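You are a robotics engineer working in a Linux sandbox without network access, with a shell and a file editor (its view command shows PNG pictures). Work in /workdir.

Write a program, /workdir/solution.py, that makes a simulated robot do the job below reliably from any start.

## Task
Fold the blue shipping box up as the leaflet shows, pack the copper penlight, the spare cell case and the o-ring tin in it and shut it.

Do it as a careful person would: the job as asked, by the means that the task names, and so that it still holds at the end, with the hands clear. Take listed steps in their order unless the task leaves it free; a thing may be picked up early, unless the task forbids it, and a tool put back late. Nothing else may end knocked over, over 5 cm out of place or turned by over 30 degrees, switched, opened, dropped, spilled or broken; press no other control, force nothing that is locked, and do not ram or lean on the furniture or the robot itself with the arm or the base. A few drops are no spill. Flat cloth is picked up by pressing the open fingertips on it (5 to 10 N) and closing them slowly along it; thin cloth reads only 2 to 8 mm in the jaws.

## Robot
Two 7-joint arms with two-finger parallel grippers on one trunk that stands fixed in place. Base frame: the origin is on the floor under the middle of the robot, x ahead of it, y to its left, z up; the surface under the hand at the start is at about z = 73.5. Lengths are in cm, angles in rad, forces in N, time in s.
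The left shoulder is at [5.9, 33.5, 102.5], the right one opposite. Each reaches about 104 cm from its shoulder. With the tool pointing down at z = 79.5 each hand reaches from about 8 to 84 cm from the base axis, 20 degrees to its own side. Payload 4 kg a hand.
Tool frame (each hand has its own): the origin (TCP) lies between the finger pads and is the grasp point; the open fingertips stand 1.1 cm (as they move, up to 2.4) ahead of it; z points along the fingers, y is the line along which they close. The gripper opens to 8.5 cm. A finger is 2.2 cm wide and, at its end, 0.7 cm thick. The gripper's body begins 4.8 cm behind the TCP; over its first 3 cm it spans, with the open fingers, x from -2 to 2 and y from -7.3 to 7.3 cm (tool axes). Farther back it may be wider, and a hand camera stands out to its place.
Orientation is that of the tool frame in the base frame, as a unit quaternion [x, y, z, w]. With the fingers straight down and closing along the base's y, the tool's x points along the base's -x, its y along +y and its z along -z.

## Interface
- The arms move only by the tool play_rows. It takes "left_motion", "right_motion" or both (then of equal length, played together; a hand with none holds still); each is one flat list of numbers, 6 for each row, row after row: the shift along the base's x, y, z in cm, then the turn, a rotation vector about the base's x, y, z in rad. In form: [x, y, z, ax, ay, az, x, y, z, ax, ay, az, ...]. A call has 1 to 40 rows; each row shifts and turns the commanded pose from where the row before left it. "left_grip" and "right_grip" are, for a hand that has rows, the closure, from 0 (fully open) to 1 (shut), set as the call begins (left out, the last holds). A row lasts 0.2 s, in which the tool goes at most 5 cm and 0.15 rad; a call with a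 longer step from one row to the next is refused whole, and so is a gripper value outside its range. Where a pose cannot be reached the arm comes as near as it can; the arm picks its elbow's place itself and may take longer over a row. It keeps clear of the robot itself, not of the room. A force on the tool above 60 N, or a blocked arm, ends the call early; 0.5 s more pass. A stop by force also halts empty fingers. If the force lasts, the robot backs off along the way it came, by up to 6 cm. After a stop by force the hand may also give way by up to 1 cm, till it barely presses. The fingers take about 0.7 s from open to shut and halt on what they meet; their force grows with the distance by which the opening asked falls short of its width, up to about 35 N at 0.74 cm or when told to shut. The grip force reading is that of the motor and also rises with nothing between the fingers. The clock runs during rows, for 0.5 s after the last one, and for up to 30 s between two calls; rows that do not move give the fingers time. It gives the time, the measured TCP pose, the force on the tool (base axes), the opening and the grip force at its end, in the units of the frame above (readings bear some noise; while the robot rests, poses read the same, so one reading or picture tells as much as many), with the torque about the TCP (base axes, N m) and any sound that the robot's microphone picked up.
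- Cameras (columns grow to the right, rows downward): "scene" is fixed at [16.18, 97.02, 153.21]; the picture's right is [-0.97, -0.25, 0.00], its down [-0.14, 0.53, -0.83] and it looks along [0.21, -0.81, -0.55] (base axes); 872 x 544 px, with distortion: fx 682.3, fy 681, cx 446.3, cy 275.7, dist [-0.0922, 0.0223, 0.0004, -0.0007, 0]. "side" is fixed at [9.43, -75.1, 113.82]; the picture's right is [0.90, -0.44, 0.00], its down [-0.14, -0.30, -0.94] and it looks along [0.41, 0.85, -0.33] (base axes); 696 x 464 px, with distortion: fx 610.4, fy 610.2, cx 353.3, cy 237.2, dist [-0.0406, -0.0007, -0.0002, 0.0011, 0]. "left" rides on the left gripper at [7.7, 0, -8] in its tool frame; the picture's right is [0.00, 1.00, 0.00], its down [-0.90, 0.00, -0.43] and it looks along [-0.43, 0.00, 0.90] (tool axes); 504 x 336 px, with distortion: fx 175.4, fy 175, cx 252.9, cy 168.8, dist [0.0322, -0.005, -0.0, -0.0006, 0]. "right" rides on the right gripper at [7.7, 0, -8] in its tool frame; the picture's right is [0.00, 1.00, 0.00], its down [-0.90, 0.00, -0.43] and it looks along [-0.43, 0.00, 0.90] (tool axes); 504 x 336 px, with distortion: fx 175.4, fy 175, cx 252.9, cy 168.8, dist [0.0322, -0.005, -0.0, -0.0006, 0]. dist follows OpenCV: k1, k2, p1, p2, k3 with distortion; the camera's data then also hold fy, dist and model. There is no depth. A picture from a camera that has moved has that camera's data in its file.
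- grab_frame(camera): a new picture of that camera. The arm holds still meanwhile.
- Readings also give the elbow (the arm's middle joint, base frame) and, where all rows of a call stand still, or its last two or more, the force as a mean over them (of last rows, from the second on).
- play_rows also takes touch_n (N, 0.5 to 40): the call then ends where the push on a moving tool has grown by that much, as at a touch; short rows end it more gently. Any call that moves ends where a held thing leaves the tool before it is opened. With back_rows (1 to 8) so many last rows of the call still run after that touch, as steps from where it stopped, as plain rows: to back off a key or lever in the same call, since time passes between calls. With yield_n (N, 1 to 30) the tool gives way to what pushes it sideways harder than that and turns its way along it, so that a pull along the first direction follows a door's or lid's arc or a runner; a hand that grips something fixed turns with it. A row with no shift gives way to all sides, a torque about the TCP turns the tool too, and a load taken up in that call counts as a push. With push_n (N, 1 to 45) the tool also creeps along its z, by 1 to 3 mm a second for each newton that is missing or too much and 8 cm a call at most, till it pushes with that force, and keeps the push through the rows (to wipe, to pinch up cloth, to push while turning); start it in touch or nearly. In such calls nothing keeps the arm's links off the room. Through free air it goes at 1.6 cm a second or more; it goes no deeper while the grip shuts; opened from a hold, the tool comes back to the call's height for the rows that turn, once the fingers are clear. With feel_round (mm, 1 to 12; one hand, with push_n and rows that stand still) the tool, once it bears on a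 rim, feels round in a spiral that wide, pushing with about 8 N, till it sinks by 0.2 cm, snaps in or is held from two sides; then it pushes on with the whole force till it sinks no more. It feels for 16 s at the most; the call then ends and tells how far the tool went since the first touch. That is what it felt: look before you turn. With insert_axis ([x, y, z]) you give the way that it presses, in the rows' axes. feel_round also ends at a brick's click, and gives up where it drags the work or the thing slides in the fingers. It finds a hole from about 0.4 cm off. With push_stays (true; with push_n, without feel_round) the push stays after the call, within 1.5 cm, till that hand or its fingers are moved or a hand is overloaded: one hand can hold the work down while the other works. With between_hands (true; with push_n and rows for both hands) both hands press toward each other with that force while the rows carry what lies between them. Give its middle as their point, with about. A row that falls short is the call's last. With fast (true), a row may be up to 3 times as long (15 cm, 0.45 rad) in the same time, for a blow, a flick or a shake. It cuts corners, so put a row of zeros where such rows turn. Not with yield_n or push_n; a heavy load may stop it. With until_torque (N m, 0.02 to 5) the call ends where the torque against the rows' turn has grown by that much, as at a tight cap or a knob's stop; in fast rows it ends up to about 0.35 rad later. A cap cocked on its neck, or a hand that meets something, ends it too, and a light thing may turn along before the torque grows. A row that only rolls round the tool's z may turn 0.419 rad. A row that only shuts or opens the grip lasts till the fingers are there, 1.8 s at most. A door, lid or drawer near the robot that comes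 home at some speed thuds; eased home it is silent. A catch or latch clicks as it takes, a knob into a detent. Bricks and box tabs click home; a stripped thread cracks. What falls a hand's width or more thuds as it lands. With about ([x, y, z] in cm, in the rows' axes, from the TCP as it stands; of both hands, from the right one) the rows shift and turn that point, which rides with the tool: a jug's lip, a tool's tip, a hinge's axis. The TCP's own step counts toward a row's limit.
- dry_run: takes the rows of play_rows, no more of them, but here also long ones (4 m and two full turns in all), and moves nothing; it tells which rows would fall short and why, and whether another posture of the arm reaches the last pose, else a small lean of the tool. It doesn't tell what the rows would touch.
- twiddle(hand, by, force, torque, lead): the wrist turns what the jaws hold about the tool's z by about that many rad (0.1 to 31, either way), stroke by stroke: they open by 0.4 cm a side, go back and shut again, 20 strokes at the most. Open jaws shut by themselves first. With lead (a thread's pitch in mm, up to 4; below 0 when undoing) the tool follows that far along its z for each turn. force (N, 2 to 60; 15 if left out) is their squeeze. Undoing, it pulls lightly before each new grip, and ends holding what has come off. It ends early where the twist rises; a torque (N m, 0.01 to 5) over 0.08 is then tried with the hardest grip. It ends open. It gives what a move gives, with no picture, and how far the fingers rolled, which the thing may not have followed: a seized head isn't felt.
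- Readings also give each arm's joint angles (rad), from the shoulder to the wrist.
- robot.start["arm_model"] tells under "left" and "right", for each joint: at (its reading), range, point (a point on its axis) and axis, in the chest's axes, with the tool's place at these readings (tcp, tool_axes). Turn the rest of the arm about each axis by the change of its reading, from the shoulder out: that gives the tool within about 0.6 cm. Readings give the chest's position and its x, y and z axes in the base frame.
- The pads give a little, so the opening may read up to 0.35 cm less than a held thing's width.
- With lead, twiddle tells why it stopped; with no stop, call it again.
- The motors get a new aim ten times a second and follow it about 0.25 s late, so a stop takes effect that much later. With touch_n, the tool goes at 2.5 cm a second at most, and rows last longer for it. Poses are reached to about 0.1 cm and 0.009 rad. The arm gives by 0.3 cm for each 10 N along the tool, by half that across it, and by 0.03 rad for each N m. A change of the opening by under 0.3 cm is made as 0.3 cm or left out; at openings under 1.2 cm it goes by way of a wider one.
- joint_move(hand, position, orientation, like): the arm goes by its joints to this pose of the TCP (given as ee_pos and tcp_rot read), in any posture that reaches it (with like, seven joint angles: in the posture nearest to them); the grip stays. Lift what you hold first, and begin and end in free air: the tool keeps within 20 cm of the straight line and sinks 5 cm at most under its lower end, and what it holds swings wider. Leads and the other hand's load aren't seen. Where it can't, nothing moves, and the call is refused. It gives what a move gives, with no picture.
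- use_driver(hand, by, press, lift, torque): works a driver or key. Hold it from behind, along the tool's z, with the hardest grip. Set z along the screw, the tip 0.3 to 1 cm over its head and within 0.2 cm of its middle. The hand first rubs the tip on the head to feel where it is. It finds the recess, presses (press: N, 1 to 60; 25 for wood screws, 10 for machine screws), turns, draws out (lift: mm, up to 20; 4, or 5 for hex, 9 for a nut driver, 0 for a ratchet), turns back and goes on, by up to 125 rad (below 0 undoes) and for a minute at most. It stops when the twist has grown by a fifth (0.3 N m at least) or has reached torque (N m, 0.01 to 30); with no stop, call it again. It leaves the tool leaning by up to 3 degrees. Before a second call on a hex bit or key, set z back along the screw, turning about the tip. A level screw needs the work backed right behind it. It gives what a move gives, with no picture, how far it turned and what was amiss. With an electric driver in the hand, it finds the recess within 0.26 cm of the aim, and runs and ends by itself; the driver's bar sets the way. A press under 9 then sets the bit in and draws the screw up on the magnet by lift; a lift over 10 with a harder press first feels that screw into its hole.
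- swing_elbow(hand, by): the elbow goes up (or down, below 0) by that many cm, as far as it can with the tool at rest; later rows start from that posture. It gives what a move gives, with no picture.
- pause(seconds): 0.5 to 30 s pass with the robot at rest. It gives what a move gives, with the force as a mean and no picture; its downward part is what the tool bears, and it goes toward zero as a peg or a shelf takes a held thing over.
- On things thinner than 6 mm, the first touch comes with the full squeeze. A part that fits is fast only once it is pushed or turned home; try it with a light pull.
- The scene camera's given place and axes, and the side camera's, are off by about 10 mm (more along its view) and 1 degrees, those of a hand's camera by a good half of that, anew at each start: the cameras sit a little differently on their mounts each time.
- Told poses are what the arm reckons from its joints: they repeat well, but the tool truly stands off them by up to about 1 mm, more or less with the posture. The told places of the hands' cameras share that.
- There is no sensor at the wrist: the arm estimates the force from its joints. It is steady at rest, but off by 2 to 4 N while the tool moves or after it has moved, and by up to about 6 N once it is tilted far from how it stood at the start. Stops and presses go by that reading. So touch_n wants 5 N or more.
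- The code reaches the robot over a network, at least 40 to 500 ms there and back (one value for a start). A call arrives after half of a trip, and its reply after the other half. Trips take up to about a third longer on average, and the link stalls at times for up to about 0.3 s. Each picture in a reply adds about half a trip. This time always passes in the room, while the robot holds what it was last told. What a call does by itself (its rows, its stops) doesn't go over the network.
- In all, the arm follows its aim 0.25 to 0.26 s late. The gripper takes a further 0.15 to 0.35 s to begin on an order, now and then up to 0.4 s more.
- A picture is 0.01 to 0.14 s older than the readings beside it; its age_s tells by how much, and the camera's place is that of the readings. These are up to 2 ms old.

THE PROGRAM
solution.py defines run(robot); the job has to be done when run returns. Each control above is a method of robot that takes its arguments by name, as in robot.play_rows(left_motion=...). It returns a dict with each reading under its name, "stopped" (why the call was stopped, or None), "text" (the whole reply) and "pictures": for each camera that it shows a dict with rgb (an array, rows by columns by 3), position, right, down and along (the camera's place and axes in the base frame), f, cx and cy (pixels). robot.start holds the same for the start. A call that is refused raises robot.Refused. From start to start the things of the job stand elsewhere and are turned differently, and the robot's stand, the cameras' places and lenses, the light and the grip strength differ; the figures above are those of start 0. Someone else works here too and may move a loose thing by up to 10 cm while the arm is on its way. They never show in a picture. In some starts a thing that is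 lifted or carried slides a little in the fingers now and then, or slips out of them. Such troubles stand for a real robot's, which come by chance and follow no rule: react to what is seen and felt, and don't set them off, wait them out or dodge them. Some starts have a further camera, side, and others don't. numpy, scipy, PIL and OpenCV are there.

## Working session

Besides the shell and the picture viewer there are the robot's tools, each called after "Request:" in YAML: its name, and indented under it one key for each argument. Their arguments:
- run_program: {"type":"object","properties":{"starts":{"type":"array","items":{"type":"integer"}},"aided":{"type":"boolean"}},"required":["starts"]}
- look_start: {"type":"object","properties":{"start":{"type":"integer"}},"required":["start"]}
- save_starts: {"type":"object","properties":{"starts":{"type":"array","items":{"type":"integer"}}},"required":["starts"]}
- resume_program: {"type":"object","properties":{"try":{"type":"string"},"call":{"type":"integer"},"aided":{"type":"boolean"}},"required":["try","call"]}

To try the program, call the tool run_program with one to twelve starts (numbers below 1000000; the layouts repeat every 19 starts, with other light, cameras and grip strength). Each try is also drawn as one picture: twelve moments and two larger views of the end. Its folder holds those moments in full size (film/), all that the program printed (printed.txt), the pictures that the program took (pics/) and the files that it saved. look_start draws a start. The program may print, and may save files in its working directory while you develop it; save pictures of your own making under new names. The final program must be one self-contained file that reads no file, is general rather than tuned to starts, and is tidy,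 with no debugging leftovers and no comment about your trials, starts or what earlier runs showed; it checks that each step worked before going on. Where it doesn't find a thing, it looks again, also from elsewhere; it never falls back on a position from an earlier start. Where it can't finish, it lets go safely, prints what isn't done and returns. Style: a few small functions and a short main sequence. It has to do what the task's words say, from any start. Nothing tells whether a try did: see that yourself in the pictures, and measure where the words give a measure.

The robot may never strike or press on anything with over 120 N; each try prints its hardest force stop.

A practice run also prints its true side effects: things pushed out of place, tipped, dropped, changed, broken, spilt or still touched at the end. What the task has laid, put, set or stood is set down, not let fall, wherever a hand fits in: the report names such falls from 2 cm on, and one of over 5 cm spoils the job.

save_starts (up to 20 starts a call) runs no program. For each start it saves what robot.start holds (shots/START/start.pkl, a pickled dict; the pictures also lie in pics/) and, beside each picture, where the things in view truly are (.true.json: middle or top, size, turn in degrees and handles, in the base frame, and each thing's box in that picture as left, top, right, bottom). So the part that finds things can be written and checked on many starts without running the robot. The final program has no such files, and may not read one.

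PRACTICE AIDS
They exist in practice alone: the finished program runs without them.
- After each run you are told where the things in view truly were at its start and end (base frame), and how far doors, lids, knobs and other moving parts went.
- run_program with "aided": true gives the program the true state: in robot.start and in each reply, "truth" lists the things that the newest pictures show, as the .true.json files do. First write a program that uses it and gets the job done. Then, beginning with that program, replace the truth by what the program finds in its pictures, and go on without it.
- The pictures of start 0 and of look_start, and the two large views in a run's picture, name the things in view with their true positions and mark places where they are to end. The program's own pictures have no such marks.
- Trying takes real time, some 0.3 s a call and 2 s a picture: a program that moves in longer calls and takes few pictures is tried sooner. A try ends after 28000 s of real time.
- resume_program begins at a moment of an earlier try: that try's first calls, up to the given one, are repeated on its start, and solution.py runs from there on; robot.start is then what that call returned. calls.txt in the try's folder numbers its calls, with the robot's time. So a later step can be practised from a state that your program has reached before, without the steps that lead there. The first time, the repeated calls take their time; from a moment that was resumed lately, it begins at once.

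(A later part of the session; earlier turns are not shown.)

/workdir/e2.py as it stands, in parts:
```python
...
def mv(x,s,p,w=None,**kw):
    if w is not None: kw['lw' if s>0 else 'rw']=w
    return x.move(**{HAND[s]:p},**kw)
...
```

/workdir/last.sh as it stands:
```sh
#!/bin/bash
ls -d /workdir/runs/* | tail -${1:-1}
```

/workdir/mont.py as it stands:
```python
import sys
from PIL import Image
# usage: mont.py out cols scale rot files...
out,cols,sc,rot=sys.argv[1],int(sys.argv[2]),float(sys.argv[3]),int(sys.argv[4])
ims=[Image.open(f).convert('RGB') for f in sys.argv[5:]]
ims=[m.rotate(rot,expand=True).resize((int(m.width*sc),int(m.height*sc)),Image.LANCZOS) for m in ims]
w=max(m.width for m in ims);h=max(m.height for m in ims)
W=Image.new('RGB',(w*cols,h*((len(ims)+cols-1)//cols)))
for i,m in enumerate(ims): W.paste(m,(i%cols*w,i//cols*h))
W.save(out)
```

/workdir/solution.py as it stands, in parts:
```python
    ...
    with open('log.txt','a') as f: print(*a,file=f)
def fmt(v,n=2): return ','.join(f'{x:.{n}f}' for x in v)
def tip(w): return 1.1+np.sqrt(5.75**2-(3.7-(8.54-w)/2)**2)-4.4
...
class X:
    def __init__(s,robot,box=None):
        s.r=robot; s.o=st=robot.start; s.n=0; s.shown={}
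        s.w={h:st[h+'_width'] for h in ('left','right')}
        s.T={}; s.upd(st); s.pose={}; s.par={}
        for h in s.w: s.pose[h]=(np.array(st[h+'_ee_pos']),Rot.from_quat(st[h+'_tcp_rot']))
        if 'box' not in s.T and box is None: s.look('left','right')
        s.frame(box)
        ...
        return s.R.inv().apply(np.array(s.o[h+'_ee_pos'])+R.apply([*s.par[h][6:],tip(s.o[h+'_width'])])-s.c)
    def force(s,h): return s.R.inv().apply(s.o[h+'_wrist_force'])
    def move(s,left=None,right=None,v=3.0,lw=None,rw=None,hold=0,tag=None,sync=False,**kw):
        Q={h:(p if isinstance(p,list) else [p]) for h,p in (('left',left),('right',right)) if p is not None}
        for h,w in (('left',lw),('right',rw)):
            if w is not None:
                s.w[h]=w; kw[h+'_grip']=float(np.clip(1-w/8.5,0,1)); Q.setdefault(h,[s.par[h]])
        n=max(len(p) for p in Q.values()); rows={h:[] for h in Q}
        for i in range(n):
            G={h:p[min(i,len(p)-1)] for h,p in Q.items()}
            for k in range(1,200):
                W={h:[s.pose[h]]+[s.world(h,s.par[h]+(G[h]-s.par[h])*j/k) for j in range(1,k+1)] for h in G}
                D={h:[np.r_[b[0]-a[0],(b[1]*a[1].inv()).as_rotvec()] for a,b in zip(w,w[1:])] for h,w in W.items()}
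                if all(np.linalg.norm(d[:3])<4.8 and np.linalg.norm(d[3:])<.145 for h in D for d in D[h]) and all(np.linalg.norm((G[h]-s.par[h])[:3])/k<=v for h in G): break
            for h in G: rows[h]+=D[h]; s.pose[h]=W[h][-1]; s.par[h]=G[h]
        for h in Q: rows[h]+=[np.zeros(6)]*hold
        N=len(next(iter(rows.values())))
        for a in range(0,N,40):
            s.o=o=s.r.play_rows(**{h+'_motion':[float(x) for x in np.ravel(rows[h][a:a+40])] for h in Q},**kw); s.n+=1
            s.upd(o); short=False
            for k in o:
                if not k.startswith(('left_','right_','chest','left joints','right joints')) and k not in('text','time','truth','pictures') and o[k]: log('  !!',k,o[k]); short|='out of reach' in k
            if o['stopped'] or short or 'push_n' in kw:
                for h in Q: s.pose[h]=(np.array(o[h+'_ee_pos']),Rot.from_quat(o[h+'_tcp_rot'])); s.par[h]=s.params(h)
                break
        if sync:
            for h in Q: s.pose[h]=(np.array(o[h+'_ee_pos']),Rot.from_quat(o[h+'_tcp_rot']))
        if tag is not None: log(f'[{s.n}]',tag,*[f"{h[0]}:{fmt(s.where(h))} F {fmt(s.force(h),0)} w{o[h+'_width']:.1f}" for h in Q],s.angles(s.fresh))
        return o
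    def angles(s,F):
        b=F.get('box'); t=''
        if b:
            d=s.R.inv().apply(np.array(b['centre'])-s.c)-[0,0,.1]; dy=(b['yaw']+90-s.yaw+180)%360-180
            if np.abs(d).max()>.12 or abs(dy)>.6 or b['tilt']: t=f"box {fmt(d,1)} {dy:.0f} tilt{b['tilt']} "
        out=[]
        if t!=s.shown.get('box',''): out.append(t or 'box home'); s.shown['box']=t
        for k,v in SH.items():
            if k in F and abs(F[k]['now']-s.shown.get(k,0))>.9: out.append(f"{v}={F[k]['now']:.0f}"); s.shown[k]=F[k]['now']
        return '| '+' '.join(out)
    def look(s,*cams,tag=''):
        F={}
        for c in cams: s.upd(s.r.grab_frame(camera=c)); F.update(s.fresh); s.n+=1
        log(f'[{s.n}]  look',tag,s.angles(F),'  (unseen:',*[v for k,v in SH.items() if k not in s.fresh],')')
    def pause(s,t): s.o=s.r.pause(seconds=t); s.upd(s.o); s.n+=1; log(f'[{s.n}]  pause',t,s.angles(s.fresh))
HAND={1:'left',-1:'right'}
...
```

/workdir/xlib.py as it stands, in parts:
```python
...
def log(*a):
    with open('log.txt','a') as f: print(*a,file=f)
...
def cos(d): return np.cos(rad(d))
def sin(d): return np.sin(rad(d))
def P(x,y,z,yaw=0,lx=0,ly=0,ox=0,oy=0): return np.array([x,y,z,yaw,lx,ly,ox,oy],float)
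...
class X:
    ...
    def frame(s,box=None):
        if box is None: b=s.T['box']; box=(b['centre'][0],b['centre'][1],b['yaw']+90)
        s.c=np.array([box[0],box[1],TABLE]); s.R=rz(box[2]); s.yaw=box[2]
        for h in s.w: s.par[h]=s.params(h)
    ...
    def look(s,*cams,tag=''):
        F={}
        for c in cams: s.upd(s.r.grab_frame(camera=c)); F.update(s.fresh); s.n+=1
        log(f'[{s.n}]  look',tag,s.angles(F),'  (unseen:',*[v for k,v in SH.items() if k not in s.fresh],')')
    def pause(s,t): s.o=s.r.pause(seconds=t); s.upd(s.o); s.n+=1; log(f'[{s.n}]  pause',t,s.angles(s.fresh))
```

View /tmp/m.png

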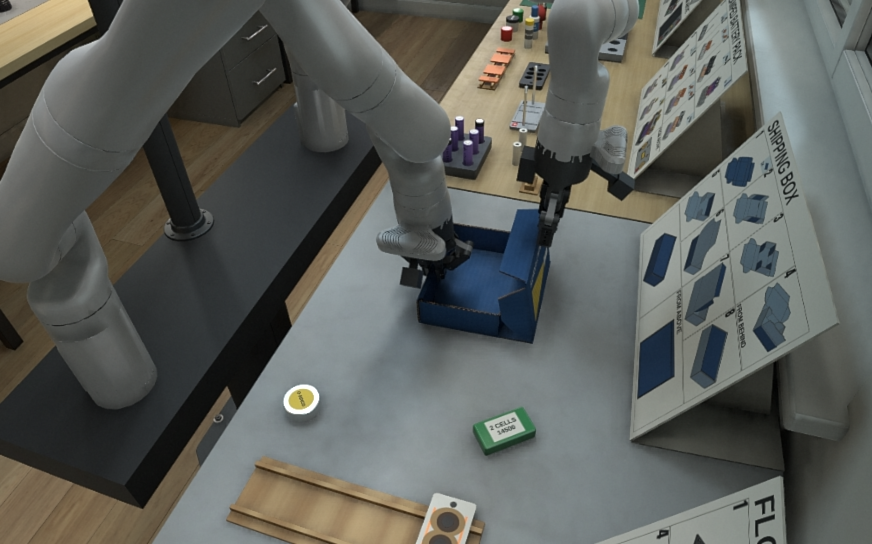

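```bash
cd /workdir && cat > m.py <<'EOF'
def run(robot):
    x=X(robot,(47.3,-0.1,3))
    mv(x,1,[P(10,25,20,180),P(0,32,15,267)],tag='off')
    x.frame((45,-5,90)); log(x.par)
    G=lambda z,u=-5.8,l=0:P(u,-1,z,-270,0,-15)
    mv(x,-1,G(2.3),v=1.5,hold=1,tag='drag'); x.look('left'); x.frame(); log(x.c,x.yaw)
    mv(x,-1,G(1.9),v=.4,tag='hold')
    L=lambda u,z,l=0:P(u,0,z,180,l,0,-1.1)
    mv(x,1,[L(24,6,25),L(18,2.5,40),L(12,1.7,45)],tag='under'); x.look('left')
    for a,l in ((40,40),(60,25),(75,10),(90,0)):
        mv(x,1,L(6.3+4*cos(a),4*sin(a)-.5,l),v=.8,tag=f'bw {a}')
    x.pause(3)
    x.look('left','scene')
EOF
cat xlib.py e2.py m.py > solution.py
```

```text
(no output)
```

Request:
resume_program:
  try: "026_start7"
  call: 179
  aided: true

```text
start 7: the program ran to its end; ended at 368 s after 13 calls; force stops 0; side effects: box front is still touched; box inner is still touched; box back is still touched; box lid is still touched; box flap is still touched; picture: runs/027_start7/film.png
truly, at the start (base frame, cm): blue shipping box middle [44.4, -1.7, 73.6], turned -91.0 degrees; copper penlight middle [54.6, 16.9, 74.5], turned 6.0 degrees; blue shipping box inside top [44.5, -1.7, 73.8], turned -91.0 degrees; spare cell case middle [58.6, -24.8, 74.4], turned -50.0 degrees; o-ring tin middle [32.0, -28.5, 74.4], turned -46.0 degrees; blue shipping box left back ear middle [53.1, 9.7, 73.6], turned to 0.0 degrees (shut 90.0, open 0.0); yellow fuse middle [50.5, 29.5, 75.6], turned -90.0 degrees; blue shipping box left side middle [44.6, 9.9, 73.6], turned to 0.0 degrees (shut 90.0, open 0.0); blue shipping box left lid wing middle [61.5, 8.4, 73.6], turned to 0.0 degrees (shut 90.0, open 0.0); fuse stand middle [50.5,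 29.5, 74.2], turned -90.0 degrees; ribbed parts rest middle [45.0, -41.5, 74.1], turned -90.0 degrees; lamp thumb nut middle [46.5, -55.0, 82.3], turned -90.0 degrees; pack cell middle [37.6, 30.8, 77.1], turned -90.0 degrees; burnt board middle [55.5, -41.5, 74.9], turned -90.0 degrees; blue shipping box left front ear middle [35.9, 10.0, 73.6], turned to -0.0 degrees (shut 90.0, open 0.0); blue shipping box back wall middle [52.9, -1.9, 73.6], turned to -0.0 degrees (shut 90.0, open 0.0)
truly, at the end (base frame, cm): blue shipping box middle [45.8, -5.6, 73.6], turned 0.0 degrees; copper penlight middle [54.8, 17.7, 74.5], turned -20.0 degrees; blue shipping box inside top [45.8, -5.5, 73.8], turned 0.0 degrees; spare cell case middle [58.6, -24.8, 74.4], turned -50.0 degrees; o-ring tin middle [32.0, -28.5, 74.4], turned -46.0 degrees; blue shipping box wall top middle [45.8, -11.4, 78.5], turned to 75.9 degrees (shut 90.0, open 0.0); blue shipping box inner wall middle [45.8, -11.1, 76.2], turned to 104.4 degrees (shut 90.0, open 0.0); blue shipping box front wall middle [45.8, -11.8, 76.1], turned to 90.5 degrees (shut 90.0, open 0.0); blue shipping box lid middle [45.8, 0.7, 84.0], turned to 18.5 degrees (shut 90.0, open 0.0); blue shipping box right front ear middle [52.1, -11.4, 76.1], turned to 90.0 degrees (shut 90.0, open 0.0); blue shipping box back wall middle [45.8, 1.0, 76.0], turned to 79.3 degrees (shut 90.0, open 0.0); blue shipping box right back ear middle [52.3, 0.3, 76.1], turned to 88.7 degrees (shut 90.0, open 0.0); blue shipping box lid flap middle [45.8, -1.6, 88.3], turned to 121.6 degrees (shut 90.0, open 0.0); blue shipping box left back ear middle [39.3, 0.2, 76.1], turned to 88.7 degrees (shut 90.0, open 0.0); blue shipping box right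 side middle [55.0, -5.6, 76.1], turned to 88.6 degrees (shut 90.0, open 0.0); blue shipping box right lid wing middle [54.9, -1.0, 84.0], turned to 77.0 degrees (shut 90.0, open 0.0)
truly, parts that move: blue shipping box left back ear turns from 90 (shut) to 0 (open) degrees: 0 at the start, 0 to 88.7 on the way, 88.7 at the end; blue shipping box left side turns from 90 (shut) to 0 (open) degrees: 0 at the start, 0 to 88.7 on the way, 88.6 at the end; blue shipping box left lid wing turns from 90 (shut) to 0 (open) degrees: 0 at the start, 0 to 76.8 on the way, 76.8 at the end; blue shipping box left front ear turns from 90 (shut) to 0 (open) degrees: -0 at the start, -0 to 90 on the way, 89.6 at the end; blue shipping box back wall turns from 90 (shut) to 0 (open) degrees: -0 at the start, -0 to 79.3 on the way, 79.3 at the end; blue shipping box wall top turns from 90 (shut) to 0 (open) degrees: 76.2 at the start, 75.9 to 76.2 on the way, 75.9 at the end; blue shipping box inner wall turns from 90 (shut) to 0 (open) degrees: 104.1 at the start, 104.1 to 104.4 on the way, 104.4 at the end; blue shipping box front wall turns from 90 (shut) to 0 (open) degrees: 89.9 at the start, 89.7 to 90.5 on the way, 90.5 at the end
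```

```bash
cd /workdir && d=$(./last.sh) && cat $d/log.txt && ls $d/pics/*.png
```

```text
[1] off l:0.00,32.05,15.12 F -1,-2,-0 w0.0 | box 0.2,-0.1,0.1 0 tilt0  LS=89 RS=89 LFE=90 RFE=90 LBE=85 RBE=82 FW=90 TOP=76 IW=104 BW=24
{'left': array([ 36.86,  -0.63,  15.  , 180.  ,   0.  ,   0.  ,   0.  ,   0.  ]), 'right': array([   3.6 ,    3.55,    2.11, -357.22,  -14.94,   -0.69,    0.  ,    0.  ])}
[2] drag r:-5.90,-1.14,2.27 F -0,2,5 w1.0 | box 0.0,-0.3,0.2 0 tilt1 
[3]  look  |    (unseen: LFE LID FLAP LW RW )
[45.3 -5.  73.5] 90.0
[4] hold r:-5.90,-1.01,2.06 F -1,6,11 w1.0 | box 0.0,-0.2,-0.0 0 tilt0 
[5] under l:12.00,0.00,1.79 F -1,1,3 w0.0 | LID=25 FLAP=84 LW=77 RW=77
[6]  look  |    (unseen: LS LFE RBE )
[7] bw 40 l:10.26,-0.30,2.39 F 14,2,10 w0.0 | box -0.5,-0.5,-0.0 0 tilt0  LID=35 FLAP=86
[8] bw 60 l:9.28,-0.32,3.62 F 17,3,15 w0.0 | box -0.6,-0.5,-0.0 0 tilt0  RBE=85 BW=42 LID=32 FLAP=90
[9] bw 75 l:8.19,-0.40,4.44 F 12,1,22 w0.0 | LBE=87 RBE=87 BW=58 LID=31 FLAP=98
[10] bw 90 l:6.62,-0.48,4.98 F 7,0,26 w0.0 | LBE=89 RBE=89 BW=78 LID=20 FLAP=110
[11]  pause 3 | BW=79 LID=19 FLAP=121
[13]  look  |    (unseen: LS LFE LW )
/workdir/runs/027_start7/pics/230_left.png
/workdir/runs/027_start7/pics/233_left.png
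/workdir/runs/027_start7/pics/240_left.png
/workdir/runs/027_start7/pics/241_scene.png
```

```bash
cd /workdir && cat >> e2.py <<'EOF'
def LP(b,l,r=9.8):
    t=b+l
    return P(6.15+4.8*cos(b)+r*cos(t)+.15*sin(t),0,.15+4.8*sin(b)+r*sin(t)-.15*cos(t),180,np.interp(t,[60,110,150],[35,10,0]),0,-1.1)
EOF
cat > m.py <<'EOF'
def run(robot):
    x=X(robot,(45.8,-5.6,90))
    L=lambda u,z,l=0:P(u,0,z,180,l,0,-1.1)
    mv(x,1,[L(12,6,25),L(20,10,35)],tag='off',hold=1,sync=True)
    G=lambda z,u=-5.8,l=0:P(u,-.6,z,-270,0,-15)
    mv(x,-1,G(2.4),w=4,hold=3); mv(x,-1,[G(8),P(-12,0,8,-360,-25,0,-1.1)]); x.look('right'); x.frame(); log(x.c,x.yaw)
    B=lambda u,z:P(u,0,z,-360,-25,0,-1.1)
    mv(x,-1,[B(-8,3)],w=0,hold=1,sync=True); mv(x,-1,B(-6.4,3))
    for b,l in ((40,22),(60,25),(80,30),(88,45),(88,55),(88,62)): mv(x,1,LP(b,l),v=1,tag=f'{b} {l}')
    x.look('right','scene')
    for b,l in ((88,68),(88,74)): mv(x,1,LP(b,l),v=1,tag=f'{b} {l}')
    x.look('right','scene')
EOF
cat xlib.py e2.py m.py > solution.py
```

```text
(no output)
```

Request:
resume_program:
  try: "027_start7"
  call: 190
  aided: true

```text
start 7: the program ran to its end; ended at 391 s after 18 calls; force stops 2, the hardest at 68 N; side effects: box front is still touched; box lid is still touched; picture: runs/028_start7/film.png
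truly, at the start (base frame, cm): blue shipping box middle [44.4, -1.7, 73.6], turned -91.0 degrees; copper penlight middle [54.6, 16.9, 74.5], turned 6.0 degrees; blue shipping box inside top [44.5, -1.7, 73.8], turned -91.0 degrees; spare cell case middle [58.6, -24.8, 74.4], turned -50.0 degrees; o-ring tin middle [32.0, -28.5, 74.4], turned -46.0 degrees; blue shipping box left back ear middle [53.1, 9.7, 73.6], turned to 0.0 degrees (shut 90.0, open 0.0); yellow fuse middle [50.5, 29.5, 75.6], turned -90.0 degrees; blue shipping box left side middle [44.6, 9.9, 73.6], turned to 0.0 degrees (shut 90.0, open 0.0); blue shipping box left lid wing middle [61.5, 8.4, 73.6], turned to 0.0 degrees (shut 90.0, open 0.0); fuse stand middle [50.5, 29.5, 74.2], turned -90.0 degrees; ribbed parts rest middle [45.0, -41.5, 74.1], turned -90.0 degrees; lamp thumb nut middle [46.5, -55.0, 82.3], turned -90.0 degrees; pack cell middle [37.6, 30.8, 77.1], turned -90.0 degrees; burnt board middle [55.5, -41.5, 74.9], turned -90.0 degrees; blue shipping box left front ear middle [35.9, 10.0, 73.6], turned to -0.0 degrees (shut 90.0, open 0.0); blue shipping box back wall middle [52.9, -1.9, 73.6], turned to -0.0 degrees (shut 90.0, open 0.0)
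truly, at the end (base frame, cm): blue shipping box middle [46.1, -4.8, 75.0], turned -2.0 degrees; copper penlight middle [54.8, 17.7, 74.5], turned -20.0 degrees; blue shipping box inside top [46.1, -4.6, 75.2], turned -2.0 degrees; spare cell case middle [58.6, -24.8, 74.4], turned -50.0 degrees; o-ring tin middle [32.0, -28.5, 74.4], turned -46.0 degrees; blue shipping box wall top middle [45.8, -12.4, 78.4], turned to 43.7 degrees (shut 90.0, open 0.0); blue shipping box front wall middle [45.8, -11.6, 75.9], turned to 81.3 degrees (shut 90.0, open 0.0); blue shipping box inner wall middle [45.9, -9.9, 78.5], turned to 72.3 degrees (shut 90.0, open 0.0); blue shipping box lid middle [46.1, -4.6, 84.1], turned to 43.8 degrees (shut 90.0, open 0.0); blue shipping box lid flap middle [45.9, -10.7, 85.6], turned to 81.0 degrees (shut 90.0, open 0.0); blue shipping box right front ear middle [52.3, -11.3, 76.3], turned to 88.4 degrees (shut 90.0, open 0.0); blue shipping box left front ear middle [39.4, -10.9, 76.3], turned to 88.4 degrees (shut 90.0, open 0.0); blue shipping box right lid wing middle [55.5, -6.1, 82.9], turned to 65.0 degrees (shut 90.0, open 0.0); blue shipping box left lid wing middle [36.6, -5.4, 82.9], turned to 64.8 degrees (shut 90.0, open 0.0); blue shipping box back wall middle [46.3, 0.7, 78.7], turned to 90.9 degrees (shut 90.0, open 0.0); blue shipping box right side middle [55.4, -5.6, 77.3], turned to 85.1 degrees (shut 90.0, open 0.0)
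truly, parts that move: blue shipping box left back ear turns from 90 (shut) to 0 (open) degrees: 0 at the start, 0 to 88.7 on the way, 88.7 at the end; blue shipping box left side turns from 90 (shut) to 0 (open) degrees: 0 at the start, 0 to 88.6 on the way, 86.5 at the end; blue shipping box left lid wing turns from 90 (shut) to 0 (open) degrees: 0 at the start, 0 to 76.8 on the way, 64.8 at the end; blue shipping box left front ear turns from 90 (shut) to 0 (open) degrees: -0 at the start, -0 to 90.2 on the way, 88.4 at the end; blue shipping box back wall turns from 90 (shut) to 0 (open) degrees: -0 at the start, -0 to 90.9 on the way, 90.9 at the end; blue shipping box wall top turns from 90 (shut) to 0 (open) degrees: 76.1 at the start, 43.7 to 76.1 on the way, 43.7 at the end; blue shipping box inner wall turns from 90 (shut) to 0 (open) degrees: 104.2 at the start, 72.3 to 107.3 on the way, 72.3 at the end; blue shipping box front wall turns from 90 (shut) to 0 (open) degrees: 89.8 at the start, 81.1 to 90.5 on the way, 81.3 at the end
```

```bash
cd /workdir && d=$(./last.sh) && cat $d/log.txt && ls $d/pics/*.png && python mont.py /tmp/m.png 3 .9 180 $(ls $d/pics/*right.png | tail -3)
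```

```text
[1] off l:19.85,0.52,8.71 F -1,0,3 w0.0 | box 0.5,0.1,-0.0 0 tilt0  LS=89 RS=89 LFE=90 RFE=90 RBE=84 FW=90 TOP=76 IW=104 LID=26 FLAP=81 LW=77
[4]  look  | box 0.7,0.3,-0.0 0 tilt0  TOP=74 BW=38 RW=77   (unseen: LS RS RFE LBE RBE )
[45.5 -4.9 73.5] 90.0
[7] 40 22 l:14.47,-0.08,11.81 F -2,0,1 w0.0 | box home
[8] 60 25 l:9.51,-0.07,14.10 F -1,1,1 w0.0 | box 0.1,0.0,0.2 0 tilt2  BW=55 LID=31
[9] 80 30 l:3.72,-0.02,14.14 F -3,-0,2 w0.0 | box 0.2,0.0,0.4 0 tilt3  BW=72 LID=39
[10] 88 45 l:-0.26,-0.06,12.24 F -2,0,1 w0.0 | box 0.1,0.0,0.2 0 tilt2  BW=88 LID=44
[11] 88 55 l:-1.27,-0.13,12.39 F 8,6,25 w0.0 | box 0.0,-0.1,0.6 0 tilt5  LW=75 RW=75
[12] 88 62 l:-1.86,-0.21,12.50 F 15,9,42 w0.0 | box -0.1,-0.1,0.8 -1 tilt7  IW=106 LW=74 RW=74
[14]  look  | box -0.1,-0.2,0.8 -1 tilt7  TOP=73 BW=89   (unseen: RFE LBE RBE )
  !! stopped stopped in row 2 (left hand): the force on the tool passed its limit at 62 N (the readings are from after the stop); the commanded pose is now the measured one
  !! stops so far 1, the hardest at 62 N
  !! stopped in row 2 (left hand) the force on the tool passed its limit at 62 N (the readings are from after the stop); the commanded pose is now the measured one
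[15] 88 68 l:-1.26,-0.35,12.74 F -0,1,4 w0.0 | box -0.2,-0.3,1.0 -1 tilt9  TOP=72 IW=107 LID=43
  !! stopped stopped in row 5 (left hand): the force on the tool passed its limit at 68 N (the readings are from after the stop); the commanded pose is now the measured one
  !! stops so far 2, the hardest at 68 N
  !! stopped in row 5 (left hand) the force on the tool passed its limit at 68 N (the readings are from after the stop); the commanded pose is now the measured one
[16] 88 74 l:-1.88,-0.56,12.78 F 2,2,8 w0.0 | box 0.1,-0.6,1.4 -2 tilt13  LS=86 RS=86 LFE=89 FW=81 TOP=44 IW=72 BW=91 LW=68 RW=69
[18]  look  | RFE=89   (unseen: LS LBE RBE )
/workdir/runs/028_start7/pics/244_right.png
/workdir/runs/028_start7/pics/254_right.png
/workdir/runs/028_start7/pics/255_scene.png
/workdir/runs/028_start7/pics/258_right.png
/workdir/runs/028_start7/pics/259_scene.png
```

View /tmp/m.png

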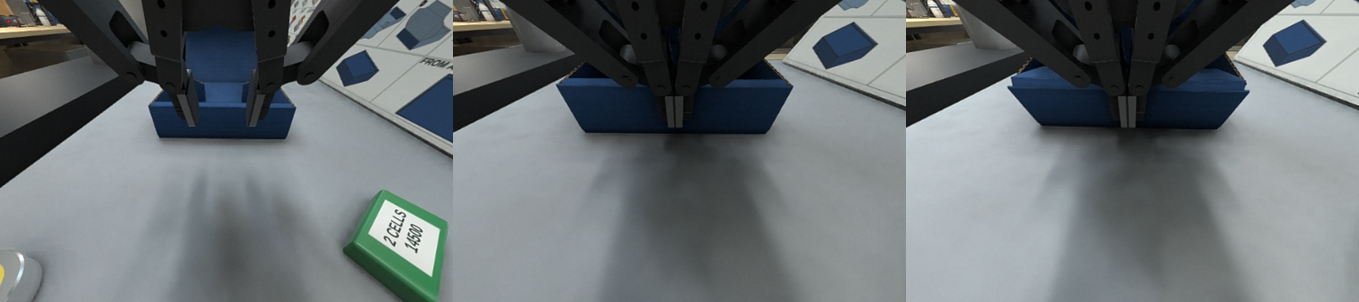

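```bash
cd /workdir
cat > rig.py <<'EOF'
import numpy as np
import cv2
from scipy.spatial.transform import Rotation as Rot
np.set_printoptions(precision=2,suppress=True,linewidth=200)
TABLE=73.5
FRONT,BACK='front','back'
def log(*a):
    with open('log.txt','a') as f: print(*a,file=f)
def fmt(v,n=2): return ','.join(f'{x:.{n}f}' for x in v)
def cos(d): return np.cos(np.radians(d))
def sin(d): return np.sin(np.radians(d))
def tip(w): return np.sqrt(5.75**2-(w/2-.57)**2)-3.3
def P(x,y,z,cam,lx=0,ly=0,ox=0,oy=0):
    """fingertip point; cam azimuth; lean; offset of reference point along the work axes (before lean)"""
    return np.array([x,y,z,cam,lx,ly,ox,oy],float)
SH={'left side':'LS','right side':'RS','left front ear':'LFE','right front ear':'RFE','left back ear':'LBE','right back ear':'RBE','front wall':'FW','wall top':'TOP','inner wall':'IW','back wall':'BW','lid':'LID','lid flap':'FLAP','left lid wing':'LW','right lid wing':'RW'}
class Rig:
    def __init__(s,robot,origin=(45,-5),heading=90):
        s.r=robot; s.o=st=robot.start; s.n=0; s.shown={}; s.T={}; s.upd(st)
        s.m=1 if sin(heading)>0 else -1
        s.hand={FRONT:'right',BACK:'left'} if s.m>0 else {FRONT:'left',BACK:'right'}
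        s.w={k:st[h+'_width'] for k,h in s.hand.items()}
        s.aim={k:s.measured(k) for k in s.hand}; s.par={}
        s.frame(origin,heading)
    def upd(s,o):
        s.fresh={t['name'].replace('blue shipping box','').strip() or 'box':t for t in o.get('truth',[])}
        s.T.update(s.fresh)
    def measured(s,k):
        h=s.hand[k]; return np.array(s.o[h+'_ee_pos']),Rot.from_quat(s.o[h+'_tcp_rot'])
    def frame(s,origin=None,heading=None):
        if origin is None: b=s.T['box']; origin,heading=b['centre'][:2],b['yaw']+90; log('frame',origin,heading)
        s.c=np.array([*origin[:2],TABLE]); s.heading=heading
        s.A=np.array([[cos(heading),-s.m*sin(heading),0],[sin(heading),s.m*cos(heading),0],[0,0,1]])
        for k in s.hand: s.par[k]=s.params(k)
    def params(s,k):
        p,R=s.aim[k]; up=s.A.T@R.apply([0,0,-1]); a=np.degrees(np.arccos(min(1,up[2])))
        l=up[:2]/max(1e-9,np.hypot(*up[:2]))*a
        c=Rot.from_rotvec([l[1],-l[0],0],degrees=True).apply(s.A.T@R.apply([1,0,0]))
        mid=(235 if k==BACK else -55)+(90-s.m*s.heading+180)%360-180
        cam=(np.degrees(np.arctan2(c[1],c[0]))-mid+180)%360-180+mid
        return P(*s.A.T@(p+R.apply([0,0,tip(s.w[k])])-s.c),cam,*l)
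    def world(s,k,q):
        lean=s.A@Rot.from_rotvec([-q[5],q[4],0],degrees=True).as_matrix()
        x,z=lean@[cos(q[3]),sin(q[3]),0],-lean[:,2]
        return s.c+s.A@q[:3]+lean@[-q[6],-q[7],tip(s.w[k])],Rot.from_matrix(np.c_[x,np.cross(z,x),z])
    def where(s,k):
        p,R=s.measured(k); q=s.par[k]; pw,Rw=s.world(k,q)
        local=Rw.inv().apply(s.c+s.A@q[:3]-pw); local[2]=tip(s.o[s.hand[k]+'_width'])
        return s.A.T@(p+R.apply(local)-s.c)
    def force(s,k): return s.A.T@s.o[s.hand[k]+'_wrist_force']
    def rows(s,k,start,path,v):
        out=[]
        for goal in path:
            for n in range(max(1,int(np.ceil(np.linalg.norm((goal-start)[:3])/v))),200):
                Q=[start+(goal-start)*j/n for j in range(n+1)]; W=[s.world(k,q) for q in Q]
                D=[(np.linalg.norm(b[0]-a[0]),(b[1]*a[1].inv()).magnitude()) for a,b in zip(W,W[1:])]
                if all(d<3.4 and (t<.13 or d<1e-6 and t<.4) for d,t in D): break
            out+=Q[1:]; start=goal
        return out
    def move(s,k,path=None,w=None,v=3.4,wait=0,sync=False,tag=None,**kw):
        h=s.hand[k]
        path=[s.par[k]] if path is None else path if isinstance(path,list) else [path]
        if w is not None: s.w[k]=w; kw[h+'_grip']=float(np.clip(1-w/8.5,0,1))
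        Q=s.rows(k,s.par[k],path,v); Q+=[Q[-1]]*wait
        if (s.world(k,Q[0])[1]*s.aim[k][1].inv()).magnitude()>.145: Q.insert(0,s.par[k])
        while Q:
            W=[s.aim[k]]+[s.world(k,q) for q in Q[:40]]
            rows=[np.r_[b[0]-a[0],(b[1]*a[1].inv()).as_rotvec()] for a,b in zip(W,W[1:])]
            s.o=o=s.r.play_rows(**{h+'_motion':np.ravel(rows).tolist()},**kw); s.n+=1; s.upd(o)
            for key in o:
                if not key.startswith(('left_','right_','chest','left joints','right joints','stopped in','stops so')) and key not in('text','time','truth','pictures') and o[key]: log('  !!',key,o[key])
            if o['stopped'] and 'left the tool' in o['stopped']:
                i=int(o['stopped'].split('row ')[1].split()[0]) if 'row ' in o['stopped'] else len(rows)
                s.aim[k]=s.measured(k); Q=Q[max(0,i-2):]; continue
            if o['stopped'] or any('out of reach' in key for key in o):
                s.aim[k]=s.measured(k); s.par[k]=s.params(k); s.say(k,tag); raise RuntimeError('stop')
            s.aim[k]=W[-1]; s.par[k]=Q[len(rows)-1]; Q=Q[40:]
        if sync: s.aim[k]=s.measured(k)
        if tag is not None: s.say(k,tag)
        return o
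    def say(s,k,tag):
        other=FRONT if k==BACK else BACK
        log(f'[{s.n}] {s.o["time"]:.0f}s',tag,f"{k[0]}:{fmt(s.where(k))} F {fmt(s.force(k),0)} w{s.o[s.hand[k]+'_width']:.1f} oth {fmt(s.force(other),0)}",s.angles(s.fresh))
    def angles(s,F):
        b=F.get('box'); t=''
        if b:
            d=s.A.T@(np.array(b['centre'])-s.c)-[0,0,.15]; dy=s.m*((b['yaw']+90-s.heading+180)%360-180)
            if np.abs(d).max()>.12 or abs(dy)>.6 or b['tilt']: t=f"box {fmt(d[:2],1)} {dy:.0f}"+(f" tilt{b['tilt']}" if b['tilt'] else '')
        out=[]
        if t!=s.shown.get('box',''): out.append(t or 'box home'); s.shown['box']=t
        for k,v in SH.items():
            if k in F and abs(F[k]['now']-s.shown.get(k,0))>1.4: out.append(f"{v}={F[k]['now']:.0f}"); s.shown[k]=F[k]['now']
        return '| '+' '.join(out)
    def look(s,*cams,tag=''):
        F={}
        for c in cams: s.upd(s.r.grab_frame(camera=s.hand.get(c,c))); F.update(s.fresh); s.n+=1
        log(f'[{s.n}]  look',tag,s.angles(F))
    def pause(s,t): s.o=s.r.pause(seconds=t); s.upd(s.o); s.n+=1; log(f'[{s.n}]  pause',t,s.angles(s.fresh))
EOF
cat > s1.py <<'EOF'
def sidehand(s): return (BACK,FRONT) if s>0 else (FRONT,BACK)
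def press(g,k,x,y,cam,lx,ly,depth=1.4,z=.3,hi=9):
    H=lambda h:P(x,y,h,cam,lx,ly,1.1*cos(cam),1.1*sin(cam))
    g.move(k,[H(hi),H(z+1.2)],w=0,wait=1,sync=True); g.move(k,H(z-depth),v=.7,tag='press')
def rise(g,k,z=9):
    q=g.par[k].copy(); q[2]=z; g.move(k,q)
def fold(g,k,hinge,d,length,cam,amax,T=3,hi=9):
    """flat panel from hinge point along unit d"""
    hinge=np.array(hinge,float); d=np.array(d,float)
    L=lambda u,z:P(*(hinge+u*d),z,cam,0,0,*(-1.1*d))
    g.move(k,[L(length+1,hi),L(length+.9,.6)],w=0,wait=1,sync=True); g.move(k,[L(length+.8,-.15),L(length-.85,-.15)],v=.5,tag='edge')
    r=length-.9
    g.move(k,[L(r*cos(a),r*sin(a)) for a in range(10,61,10)],v=1,tag='lifted')
    A=lambda a,r=length-1.15:L(r*cos(a)+.15*sin(a),.2+r*sin(a)-.15*cos(a))
    g.move(k,[A(a) for a in np.linspace(75,amax,7)],v=1.2,tag='over'); g.look(k)
    g.pause(T)
    g.move(k,[A(a) for a in np.linspace(amax-20,60,5)]+[L(length-1,length),L(length-1,hi)],v=1.5,tag='rel')
def wing(g,s,amax=165):
    k,h=sidehand(s)
    g.move(k,P(17.8,s*14,9,s*90))
    press(g,h,17,-s*2,-s*90,0,-s*20)
    fold(g,k,(17.8,s*8.68),(0,s),4.1,s*90,amax)
    rise(g,h)
def flap(g,amax=150):
    g.move(BACK,[P(28,0,9,90),P(28,0,9,360)])
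    g.move(FRONT,[P(10,0,10,-90),P(10,0,10,-180)])
    press(g,FRONT,14,0,-180,-20,0)
    fold(g,BACK,(22.27,0),(1,0),4.03,360,amax)
    rise(g,FRONT)
EOF
cat > m.py <<'EOF'
def run(robot):
    g=Rig(robot,(39.0,-0.6),2)
    g.move(BACK,P(10,30,12,180))
    G=lambda z:P(-5.8,0,z,-90)
    g.move(FRONT,[G(10),G(2.2)],w=4); g.move(FRONT,w=0,wait=4)
    g.frame((45,-8),90); g.move(FRONT,G(2.3),v=1.5,tag='carried'); g.move(FRONT,w=4,wait=3); rise(g,FRONT,10); g.look(FRONT); g.frame()
    wing(g,1); wing(g,-1); flap(g)
EOF
cat rig.py s1.py m.py > solution.py
```

```text
(no output)
```

Request:
resume_program:
  try: "023_start7"
  call: 129
  aided: true

```text
start 7: the program ran to its end; ended at 333 s after 41 calls; force stops 0; side effects: none; picture: runs/029_start7/film.png
truly, at the start (base frame, cm): blue shipping box middle [44.4, -1.7, 73.6], turned -91.0 degrees; copper penlight middle [54.6, 16.9, 74.5], turned 6.0 degrees; blue shipping box inside top [44.5, -1.7, 73.8], turned -91.0 degrees; spare cell case middle [58.6, -24.8, 74.4], turned -50.0 degrees; o-ring tin middle [32.0, -28.5, 74.4], turned -46.0 degrees; blue shipping box left back ear middle [53.1, 9.7, 73.6], turned to 0.0 degrees (shut 90.0, open 0.0); yellow fuse middle [50.5, 29.5, 75.6], turned -90.0 degrees; blue shipping box left side middle [44.6, 9.9, 73.6], turned to 0.0 degrees (shut 90.0, open 0.0); blue shipping box left lid wing middle [61.5, 8.4, 73.6], turned to 0.0 degrees (shut 90.0, open 0.0); fuse stand middle [50.5, 29.5, 74.2], turned -90.0 degrees; ribbed parts rest middle [45.0, -41.5, 74.1], turned -90.0 degrees; lamp thumb nut middle [46.5, -55.0, 82.3], turned -90.0 degrees; pack cell middle [37.6, 30.8, 77.1], turned -90.0 degrees; burnt board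 middle [55.5, -41.5, 74.9], turned -90.0 degrees; blue shipping box left front ear middle [35.9, 10.0, 73.6], turned to -0.0 degrees (shut 90.0, open 0.0); blue shipping box back wall middle [52.9, -1.9, 73.6], turned to -0.0 degrees (shut 90.0, open 0.0)
truly, at the end (base frame, cm): blue shipping box middle [45.6, -7.9, 73.7], turned 0.0 degrees; copper penlight middle [52.2, 23.3, 74.5], turned -80.0 degrees; blue shipping box inside top [45.6, -7.7, 73.8], turned 0.0 degrees; spare cell case middle [58.6, -24.8, 74.4], turned -50.0 degrees; o-ring tin middle [32.0, -28.5, 74.4], turned -46.0 degrees; blue shipping box lid flap middle [45.8, 14.7, 75.6], turned to 79.1 degrees (shut 90.0, open 0.0); blue shipping box lid middle [45.7, 8.7, 73.7], turned to 0.1 degrees (shut 90.0, open 0.0); blue shipping box back wall middle [45.7, 0.7, 73.7], turned to -0.1 degrees (shut 90.0, open 0.0); blue shipping box left lid wing middle [37.1, 9.1, 75.4], turned to 90.4 degrees (shut 90.0, open 0.0); blue shipping box right lid wing middle [54.4, 8.9, 75.4], turned to 93.0 degrees (shut 90.0, open 0.0); blue shipping box left back ear middle [39.2, -1.8, 76.1], turned to 83.8 degrees (shut 90.0, open 0.0); blue shipping box right back ear middle [52.2, -1.7, 76.1], turned to 81.7 degrees (shut 90.0, open 0.0); yellow fuse middle [50.5, 29.5, 75.6], turned -90.0 degrees; fuse stand middle [50.5, 29.5, 74.2], turned -90.0 degrees; pack cell middle [37.6, 30.8, 77.1], turned -90.0 degrees; pack cell middle [33.4, 30.8, 77.1], turned -90.0 degrees
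truly, parts that move: blue shipping box left back ear turns from 90 (shut) to 0 (open) degrees: 0 at the start, 0 to 83.9 on the way, 83.8 at the end; blue shipping box left side turns from 90 (shut) to 0 (open) degrees: 0 at the start, 0 to 88.8 on the way, 88.7 at the end; blue shipping box left lid wing turns from 90 (shut) to 0 (open) degrees: 0 at the start, 0 to 157.9 on the way, 90.4 at the end; blue shipping box left front ear turns from 90 (shut) to 0 (open) degrees: -0 at the start, -0 to 89.6 on the way, 89.6 at the end; blue shipping box back wall turns from 90 (shut) to 0 (open) degrees: -0 at the start, -0.2 to -0 on the way, -0.1 at the end; blue shipping box inner wall turns from 90 (shut) to 0 (open) degrees: 100.7 at the start, 100.7 to 104.1 on the way, 104.1 at the end; blue shipping box front wall turns from 90 (shut) to 0 (open) degrees: 89.5 at the start, 89.5 to 89.7 on the way, 89.6 at the end; blue shipping box wall top turns from 90 (shut) to 0 (open) degrees: 78.2 at the start, 74.8 to 78.2 on the way, 74.8 at the end
```

```bash
cd /workdir && d=$(./last.sh) && cat $d/log.txt
```

```text
[4] 261s carried f:-5.75,0.08,2.25 F 2,2,1 w1.0 oth -3,-1,0 | box 0.2,-0.2 0 LS=89 RS=89 LFE=90 RFE=90 LBE=84 FW=90 TOP=76 IW=104
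[7]  look  | box 0.1,-0.2 0 TOP=75
frame [45.2, -7.9] 90.0
[10] 270s press f:17.09,-2.00,0.19 F -6,6,22 w0.0 oth -2,-0,-1 | box home RBE=82
[12] 274s edge b:17.84,12.41,-0.08 F -1,8,5 w0.0 oth -4,3,21 | box 0.1,-0.3 0
[13] 276s lifted b:17.91,10.91,2.86 F 1,13,8 w0.0 oth 0,-2,16 | box 0.2,-0.6 0 LW=47
[14] 278s over b:17.83,5.69,1.22 F -1,1,3 w0.0 oth 0,-1,16 | LW=158
[15]  look  | 
[16]  pause 3 | 
[17] 284s rel b:17.83,11.82,9.01 F -1,0,-1 w0.0 oth 0,-1,16 | LW=90
[21] 291s press b:16.98,1.93,0.14 F 3,3,31 w0.0 oth 0,1,0 | box 0.1,-0.5 0
[23] 295s edge f:17.74,-13.12,0.20 F 4,-13,0 w0.0 oth 2,4,31 | box 0.1,-0.4 0 RW=4
[24] 296s lifted f:17.72,-10.76,3.15 F 1,-2,2 w0.0 oth 2,4,32 | box 0.1,-0.3 0 RW=68
[25] 298s over f:17.82,-6.01,1.27 F 0,-1,2 w0.0 oth 2,4,31 | RW=162
[26]  look  | 
[27]  pause 3 | box 0.0,-0.3 0
[28] 305s rel f:17.83,-11.84,9.03 F 0,2,0 w0.0 oth 2,4,31 | RW=93
[33] 318s press f:14.12,-0.09,0.16 F -3,4,22 w0.0 oth -2,0,-0 | box 0.1,-0.4 0
[35] 321s edge b:26.33,-0.06,-0.08 F 11,1,3 w0.0 oth -4,4,22 | 
[36] 323s lifted b:24.68,-0.12,3.13 F 11,3,11 w0.0 oth -5,4,22 | box 0.0,-0.4 0 FLAP=54
[37] 325s over b:20.08,-0.10,2.18 F 4,-0,7 w0.0 oth -6,5,22 | FLAP=138
[38]  look  | 
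[39]  pause 3 | 
[40] 332s rel b:25.29,0.02,9.04 F -1,0,0 w0.0 oth -5,5,23 | FLAP=79
```

```bash
cd /workdir && cat >> s1.py <<'EOF'
def steady(g,depth=1.1):
    H=lambda z:P(-5.6,0,z,-180,-25,0,1.1)
    g.move(FRONT,[H(11),H(6.6)],w=0,wait=1,sync=True); g.move(FRONT,H(5.4-depth),v=.6,tag='steady')
def backwall(g):
    steady(g)
    L=lambda u,z,l=0:P(u,0,z,360,l,0,-1.1)
    g.move(BACK,[L(25,9),L(24.5,.6)],w=0,wait=1,sync=True); g.move(BACK,[L(23.3,-0.1),L(21.4,-.1)],v=.5,tag='edge')
    g.move(BACK,[L(10.95+10.4*cos(a),10.4*sin(a)) for a in (5,12,20,30,40)],v=1.2,tag='lifted')
    g.move(BACK,[L(10.95+10.2*cos(a),10.2*sin(a),l) for a,l in ((50,5),(60,20),(68,40))],v=1.2,tag='lifted')
    g.move(BACK,[L(17,6,45),L(14,2.5,45),L(12,1.7,45)],v=1.2,tag='under'); g.look(FRONT)
    for a,r,l in ((30,4.9,45),(45,4.5,45),(60,4.2,40),(75,4,35),(92,3.8,30)):
        g.move(BACK,L(6.3+r*cos(a),r*sin(a),l),v=.8,tag=f'bw {a}')
    g.look(BACK); g.pause(3)
    g.move(BACK,[L(12,3,45),L(20,6,45)],v=1.5,tag='rel'); g.look(BACK)
def LP(b,l,r=9.8):
    t=b+l
    return P(6.15+4.8*cos(b)+r*cos(t)+.15*sin(t),0,.15+4.8*sin(b)+r*sin(t)-.15*cos(t),360,np.interp(t,[60,110,150],[35,20,20]),0,-1.1)
EOF
cat > m.py <<'EOF'
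def run(robot):
    g=Rig(robot,(45.6,-7.9),89.7)
    backwall(g)
    for b,l in ((45,25),(60,35),(80,40),(86,50),(86,60),(86,68)): g.move(BACK,LP(b,l),v=1,tag=f'{b} {l}')
    g.look(BACK,FRONT,'scene')
EOF
cat rig.py s1.py m.py > solution.py
```

```text
(no output)
```

Request:
resume_program:
  try: "029_start7"
  call: 170
  aided: true

```text
start 7: the program crashed; ended at 347 s after 7 calls; force stops 1, the hardest at 60 N; side effects: box roll is still touched; box lid is still touched; box flap is still touched; picture: runs/030_start7/film.png
truly, at the start (base frame, cm): blue shipping box middle [44.4, -1.7, 73.6], turned -91.0 degrees; copper penlight middle [54.6, 16.9, 74.5], turned 6.0 degrees; blue shipping box inside top [44.5, -1.7, 73.8], turned -91.0 degrees; spare cell case middle [58.6, -24.8, 74.4], turned -50.0 degrees; o-ring tin middle [32.0, -28.5, 74.4], turned -46.0 degrees; blue shipping box left back ear middle [53.1, 9.7, 73.6], turned to 0.0 degrees (shut 90.0, open 0.0); yellow fuse middle [50.5, 29.5, 75.6], turned -90.0 degrees; blue shipping box left side middle [44.6, 9.9, 73.6], turned to 0.0 degrees (shut 90.0, open 0.0); blue shipping box left lid wing middle [61.5, 8.4, 73.6], turned to 0.0 degrees (shut 90.0, open 0.0); fuse stand middle [50.5, 29.5, 74.2], turned -90.0 degrees; ribbed parts rest middle [45.0, -41.5, 74.1], turned -90.0 degrees; lamp thumb nut middle [46.5, -55.0, 82.3], turned -90.0 degrees; pack cell middle [37.6, 30.8, 77.1], turned -90.0 degrees; burnt board middle [55.5, -41.5, 74.9], turned -90.0 degrees; blue shipping box left front ear middle [35.9, 10.0, 73.6], turned to -0.0 degrees (shut 90.0, open 0.0); blue shipping box back wall middle [52.9, -1.9, 73.6], turned to -0.0 degrees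 (shut 90.0, open 0.0)
truly, at the end (base frame, cm): blue shipping box middle [45.9, -8.7, 73.6], turned 0.0 degrees; copper penlight middle [52.2, 23.3, 74.5], turned -80.0 degrees; blue shipping box inside top [45.9, -8.5, 73.8], turned 0.0 degrees; spare cell case middle [58.6, -24.8, 74.4], turned -50.0 degrees; o-ring tin middle [32.0, -28.5, 74.4], turned -46.0 degrees; blue shipping box wall top middle [45.9, -14.4, 78.5], turned to 74.5 degrees (shut 90.0, open 0.0); blue shipping box lid flap middle [46.0, 7.9, 84.2], turned to 79.5 degrees (shut 90.0, open 0.0); blue shipping box front wall middle [45.9, -14.8, 76.1], turned to 90.5 degrees (shut 90.0, open 0.0); blue shipping box inner wall middle [45.9, -14.1, 76.3], turned to 104.4 degrees (shut 90.0, open 0.0); blue shipping box left front ear middle [39.6, -14.5, 76.1], turned to 90.0 degrees (shut 90.0, open 0.0); blue shipping box lid middle [46.0, 5.8, 78.3], turned to 50.6 degrees (shut 90.0, open 0.0); blue shipping box right lid wing middle [54.6, 4.5, 79.5], turned to 93.0 degrees (shut 90.0, open 0.0); blue shipping box left lid wing middle [37.3, 4.6, 79.5], turned to 90.4 degrees (shut 90.0, open 0.0); blue shipping box left side middle [36.7, -8.6, 76.1], turned to 88.7 degrees (shut 90.0, open 0.0); blue shipping box right side middle [55.1, -8.7, 76.1], turned to 88.7 degrees (shut 90.0, open 0.0); blue shipping box back wall middle [45.9, -0.1, 73.7], turned to 1.6 degrees (shut 90.0, open 0.0)
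truly, parts that move: blue shipping box left back ear turns from 90 (shut) to 0 (open) degrees: 0 at the start, 0 to 83.9 on the way, 83.8 at the end; blue shipping box left side turns from 90 (shut) to 0 (open) degrees: 0 at the start, 0 to 88.8 on the way, 88.7 at the end; blue shipping box left lid wing turns from 90 (shut) to 0 (open) degrees: 0 at the start, 0 to 157.9 on the way, 90.4 at the end; blue shipping box left front ear turns from 90 (shut) to 0 (open) degrees: -0 at the start, -0 to 90.2 on the way, 90 at the end; blue shipping box back wall turns from 90 (shut) to 0 (open) degrees: -0 at the start, -0.1 to 1.6 on the way, 1.6 at the end; blue shipping box right back ear turns from 90 (shut) to 0 (open) degrees: 81.8 at the start, 81.7 to 81.8 on the way, 81.7 at the end; blue shipping box right side turns from 90 (shut) to 0 (open) degrees: 88.8 at the start, 88.7 to 88.8 on the way, 88.7 at the end; blue shipping box right lid wing turns from 90 (shut) to 0 (open) degrees: 0.5 at the start, 0.5 to 162 on the way, 93 at the end
Traceback (most recent call last):
  File "solution.py", line 147, in run
    backwall(g)
    ~~~~~~~~^^^
  File "solution.py", line 137, in backwall
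    g.move(BACK,[L(17,6,45),L(14,2.5,45),L(12,1.7,45)],v=1.2,tag='under'); g.look(FRONT)
    ~~~~~~^^^^^^^^^^^^^^^^^^^^^^^^^^^^^^^^^^^^^^^^^^^^^^^^^^^^^^^^^^^^^^^
  File "solution.py", line 76, in move
    s.aim[k]=s.measured(k); s.par[k]=s.params(k); s.say(k,tag); raise RuntimeError('stop')
                                                                ^^^^^^^^^^^^^^^^^^^^^^^^^^
RuntimeError: stop
```

```bash
cd /workdir && d=$(./last.sh) && cat $d/log.txt; cat > crop.py <<'EOF'
import sys,glob
from PIL import Image
d=sorted(glob.glob('/workdir/runs/*'))[-1]
n=int(sys.argv[1]); box=tuple(map(int,sys.argv[2:6])); sc=float(sys.argv[6])
fs=sorted(glob.glob(d+'/pics/*scene.png'))[-n:]
ims=[Image.open(f).crop(box) for f in fs]; ims=[m.resize((int(m.width*sc),int(m.height*sc)),Image.LANCZOS) for m in ims]
W=Image.new('RGB',(sum(m.width for m in ims),ims[0].height))
for i,m in enumerate(ims): W.paste(m,(i*m.width,0))
W.save('/tmp/m.png')
EOF
python crop.py 1 340 160 620 440 2.5
```

```text
[2] 337s steady f:-5.49,0.05,5.29 F -1,5,22 w0.0 oth -2,0,-1 | LS=89 RS=89 LFE=90 LBE=84 FW=90 TOP=75 IW=104 FLAP=79 LW=90
[4] 341s edge b:22.07,-0.01,-0.07 F 8,-0,0 w0.0 oth -4,3,21 | box -0.3,-0.2 0 FLAP=94 RW=93
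[5] 343s lifted b:19.59,-0.06,6.91 F 8,2,7 w0.0 oth -4,3,20 | LID=38 FLAP=88
[6] 345s lifted b:15.05,-0.14,10.41 F 8,4,18 w0.0 oth -5,3,20 | LID=67 FLAP=80
  !! stopped stopped in row 4 (right hand): the force on the tool passed its limit at 60 N (the readings are from after the stop); the commanded pose is now the measured one
[7] 347s under b:17.88,-0.31,8.35 F 1,1,3 w0.0 oth -1,0,4 | box -0.8,-0.3 0 LID=51Traceback (most recent call last):
  File "/workdir/crop.py", line 7, in <module>
    W=Image.new('RGB',(sum(m.width for m in ims),ims[0].height))
                                                 ~~~^^^
IndexError: list index out of range
```

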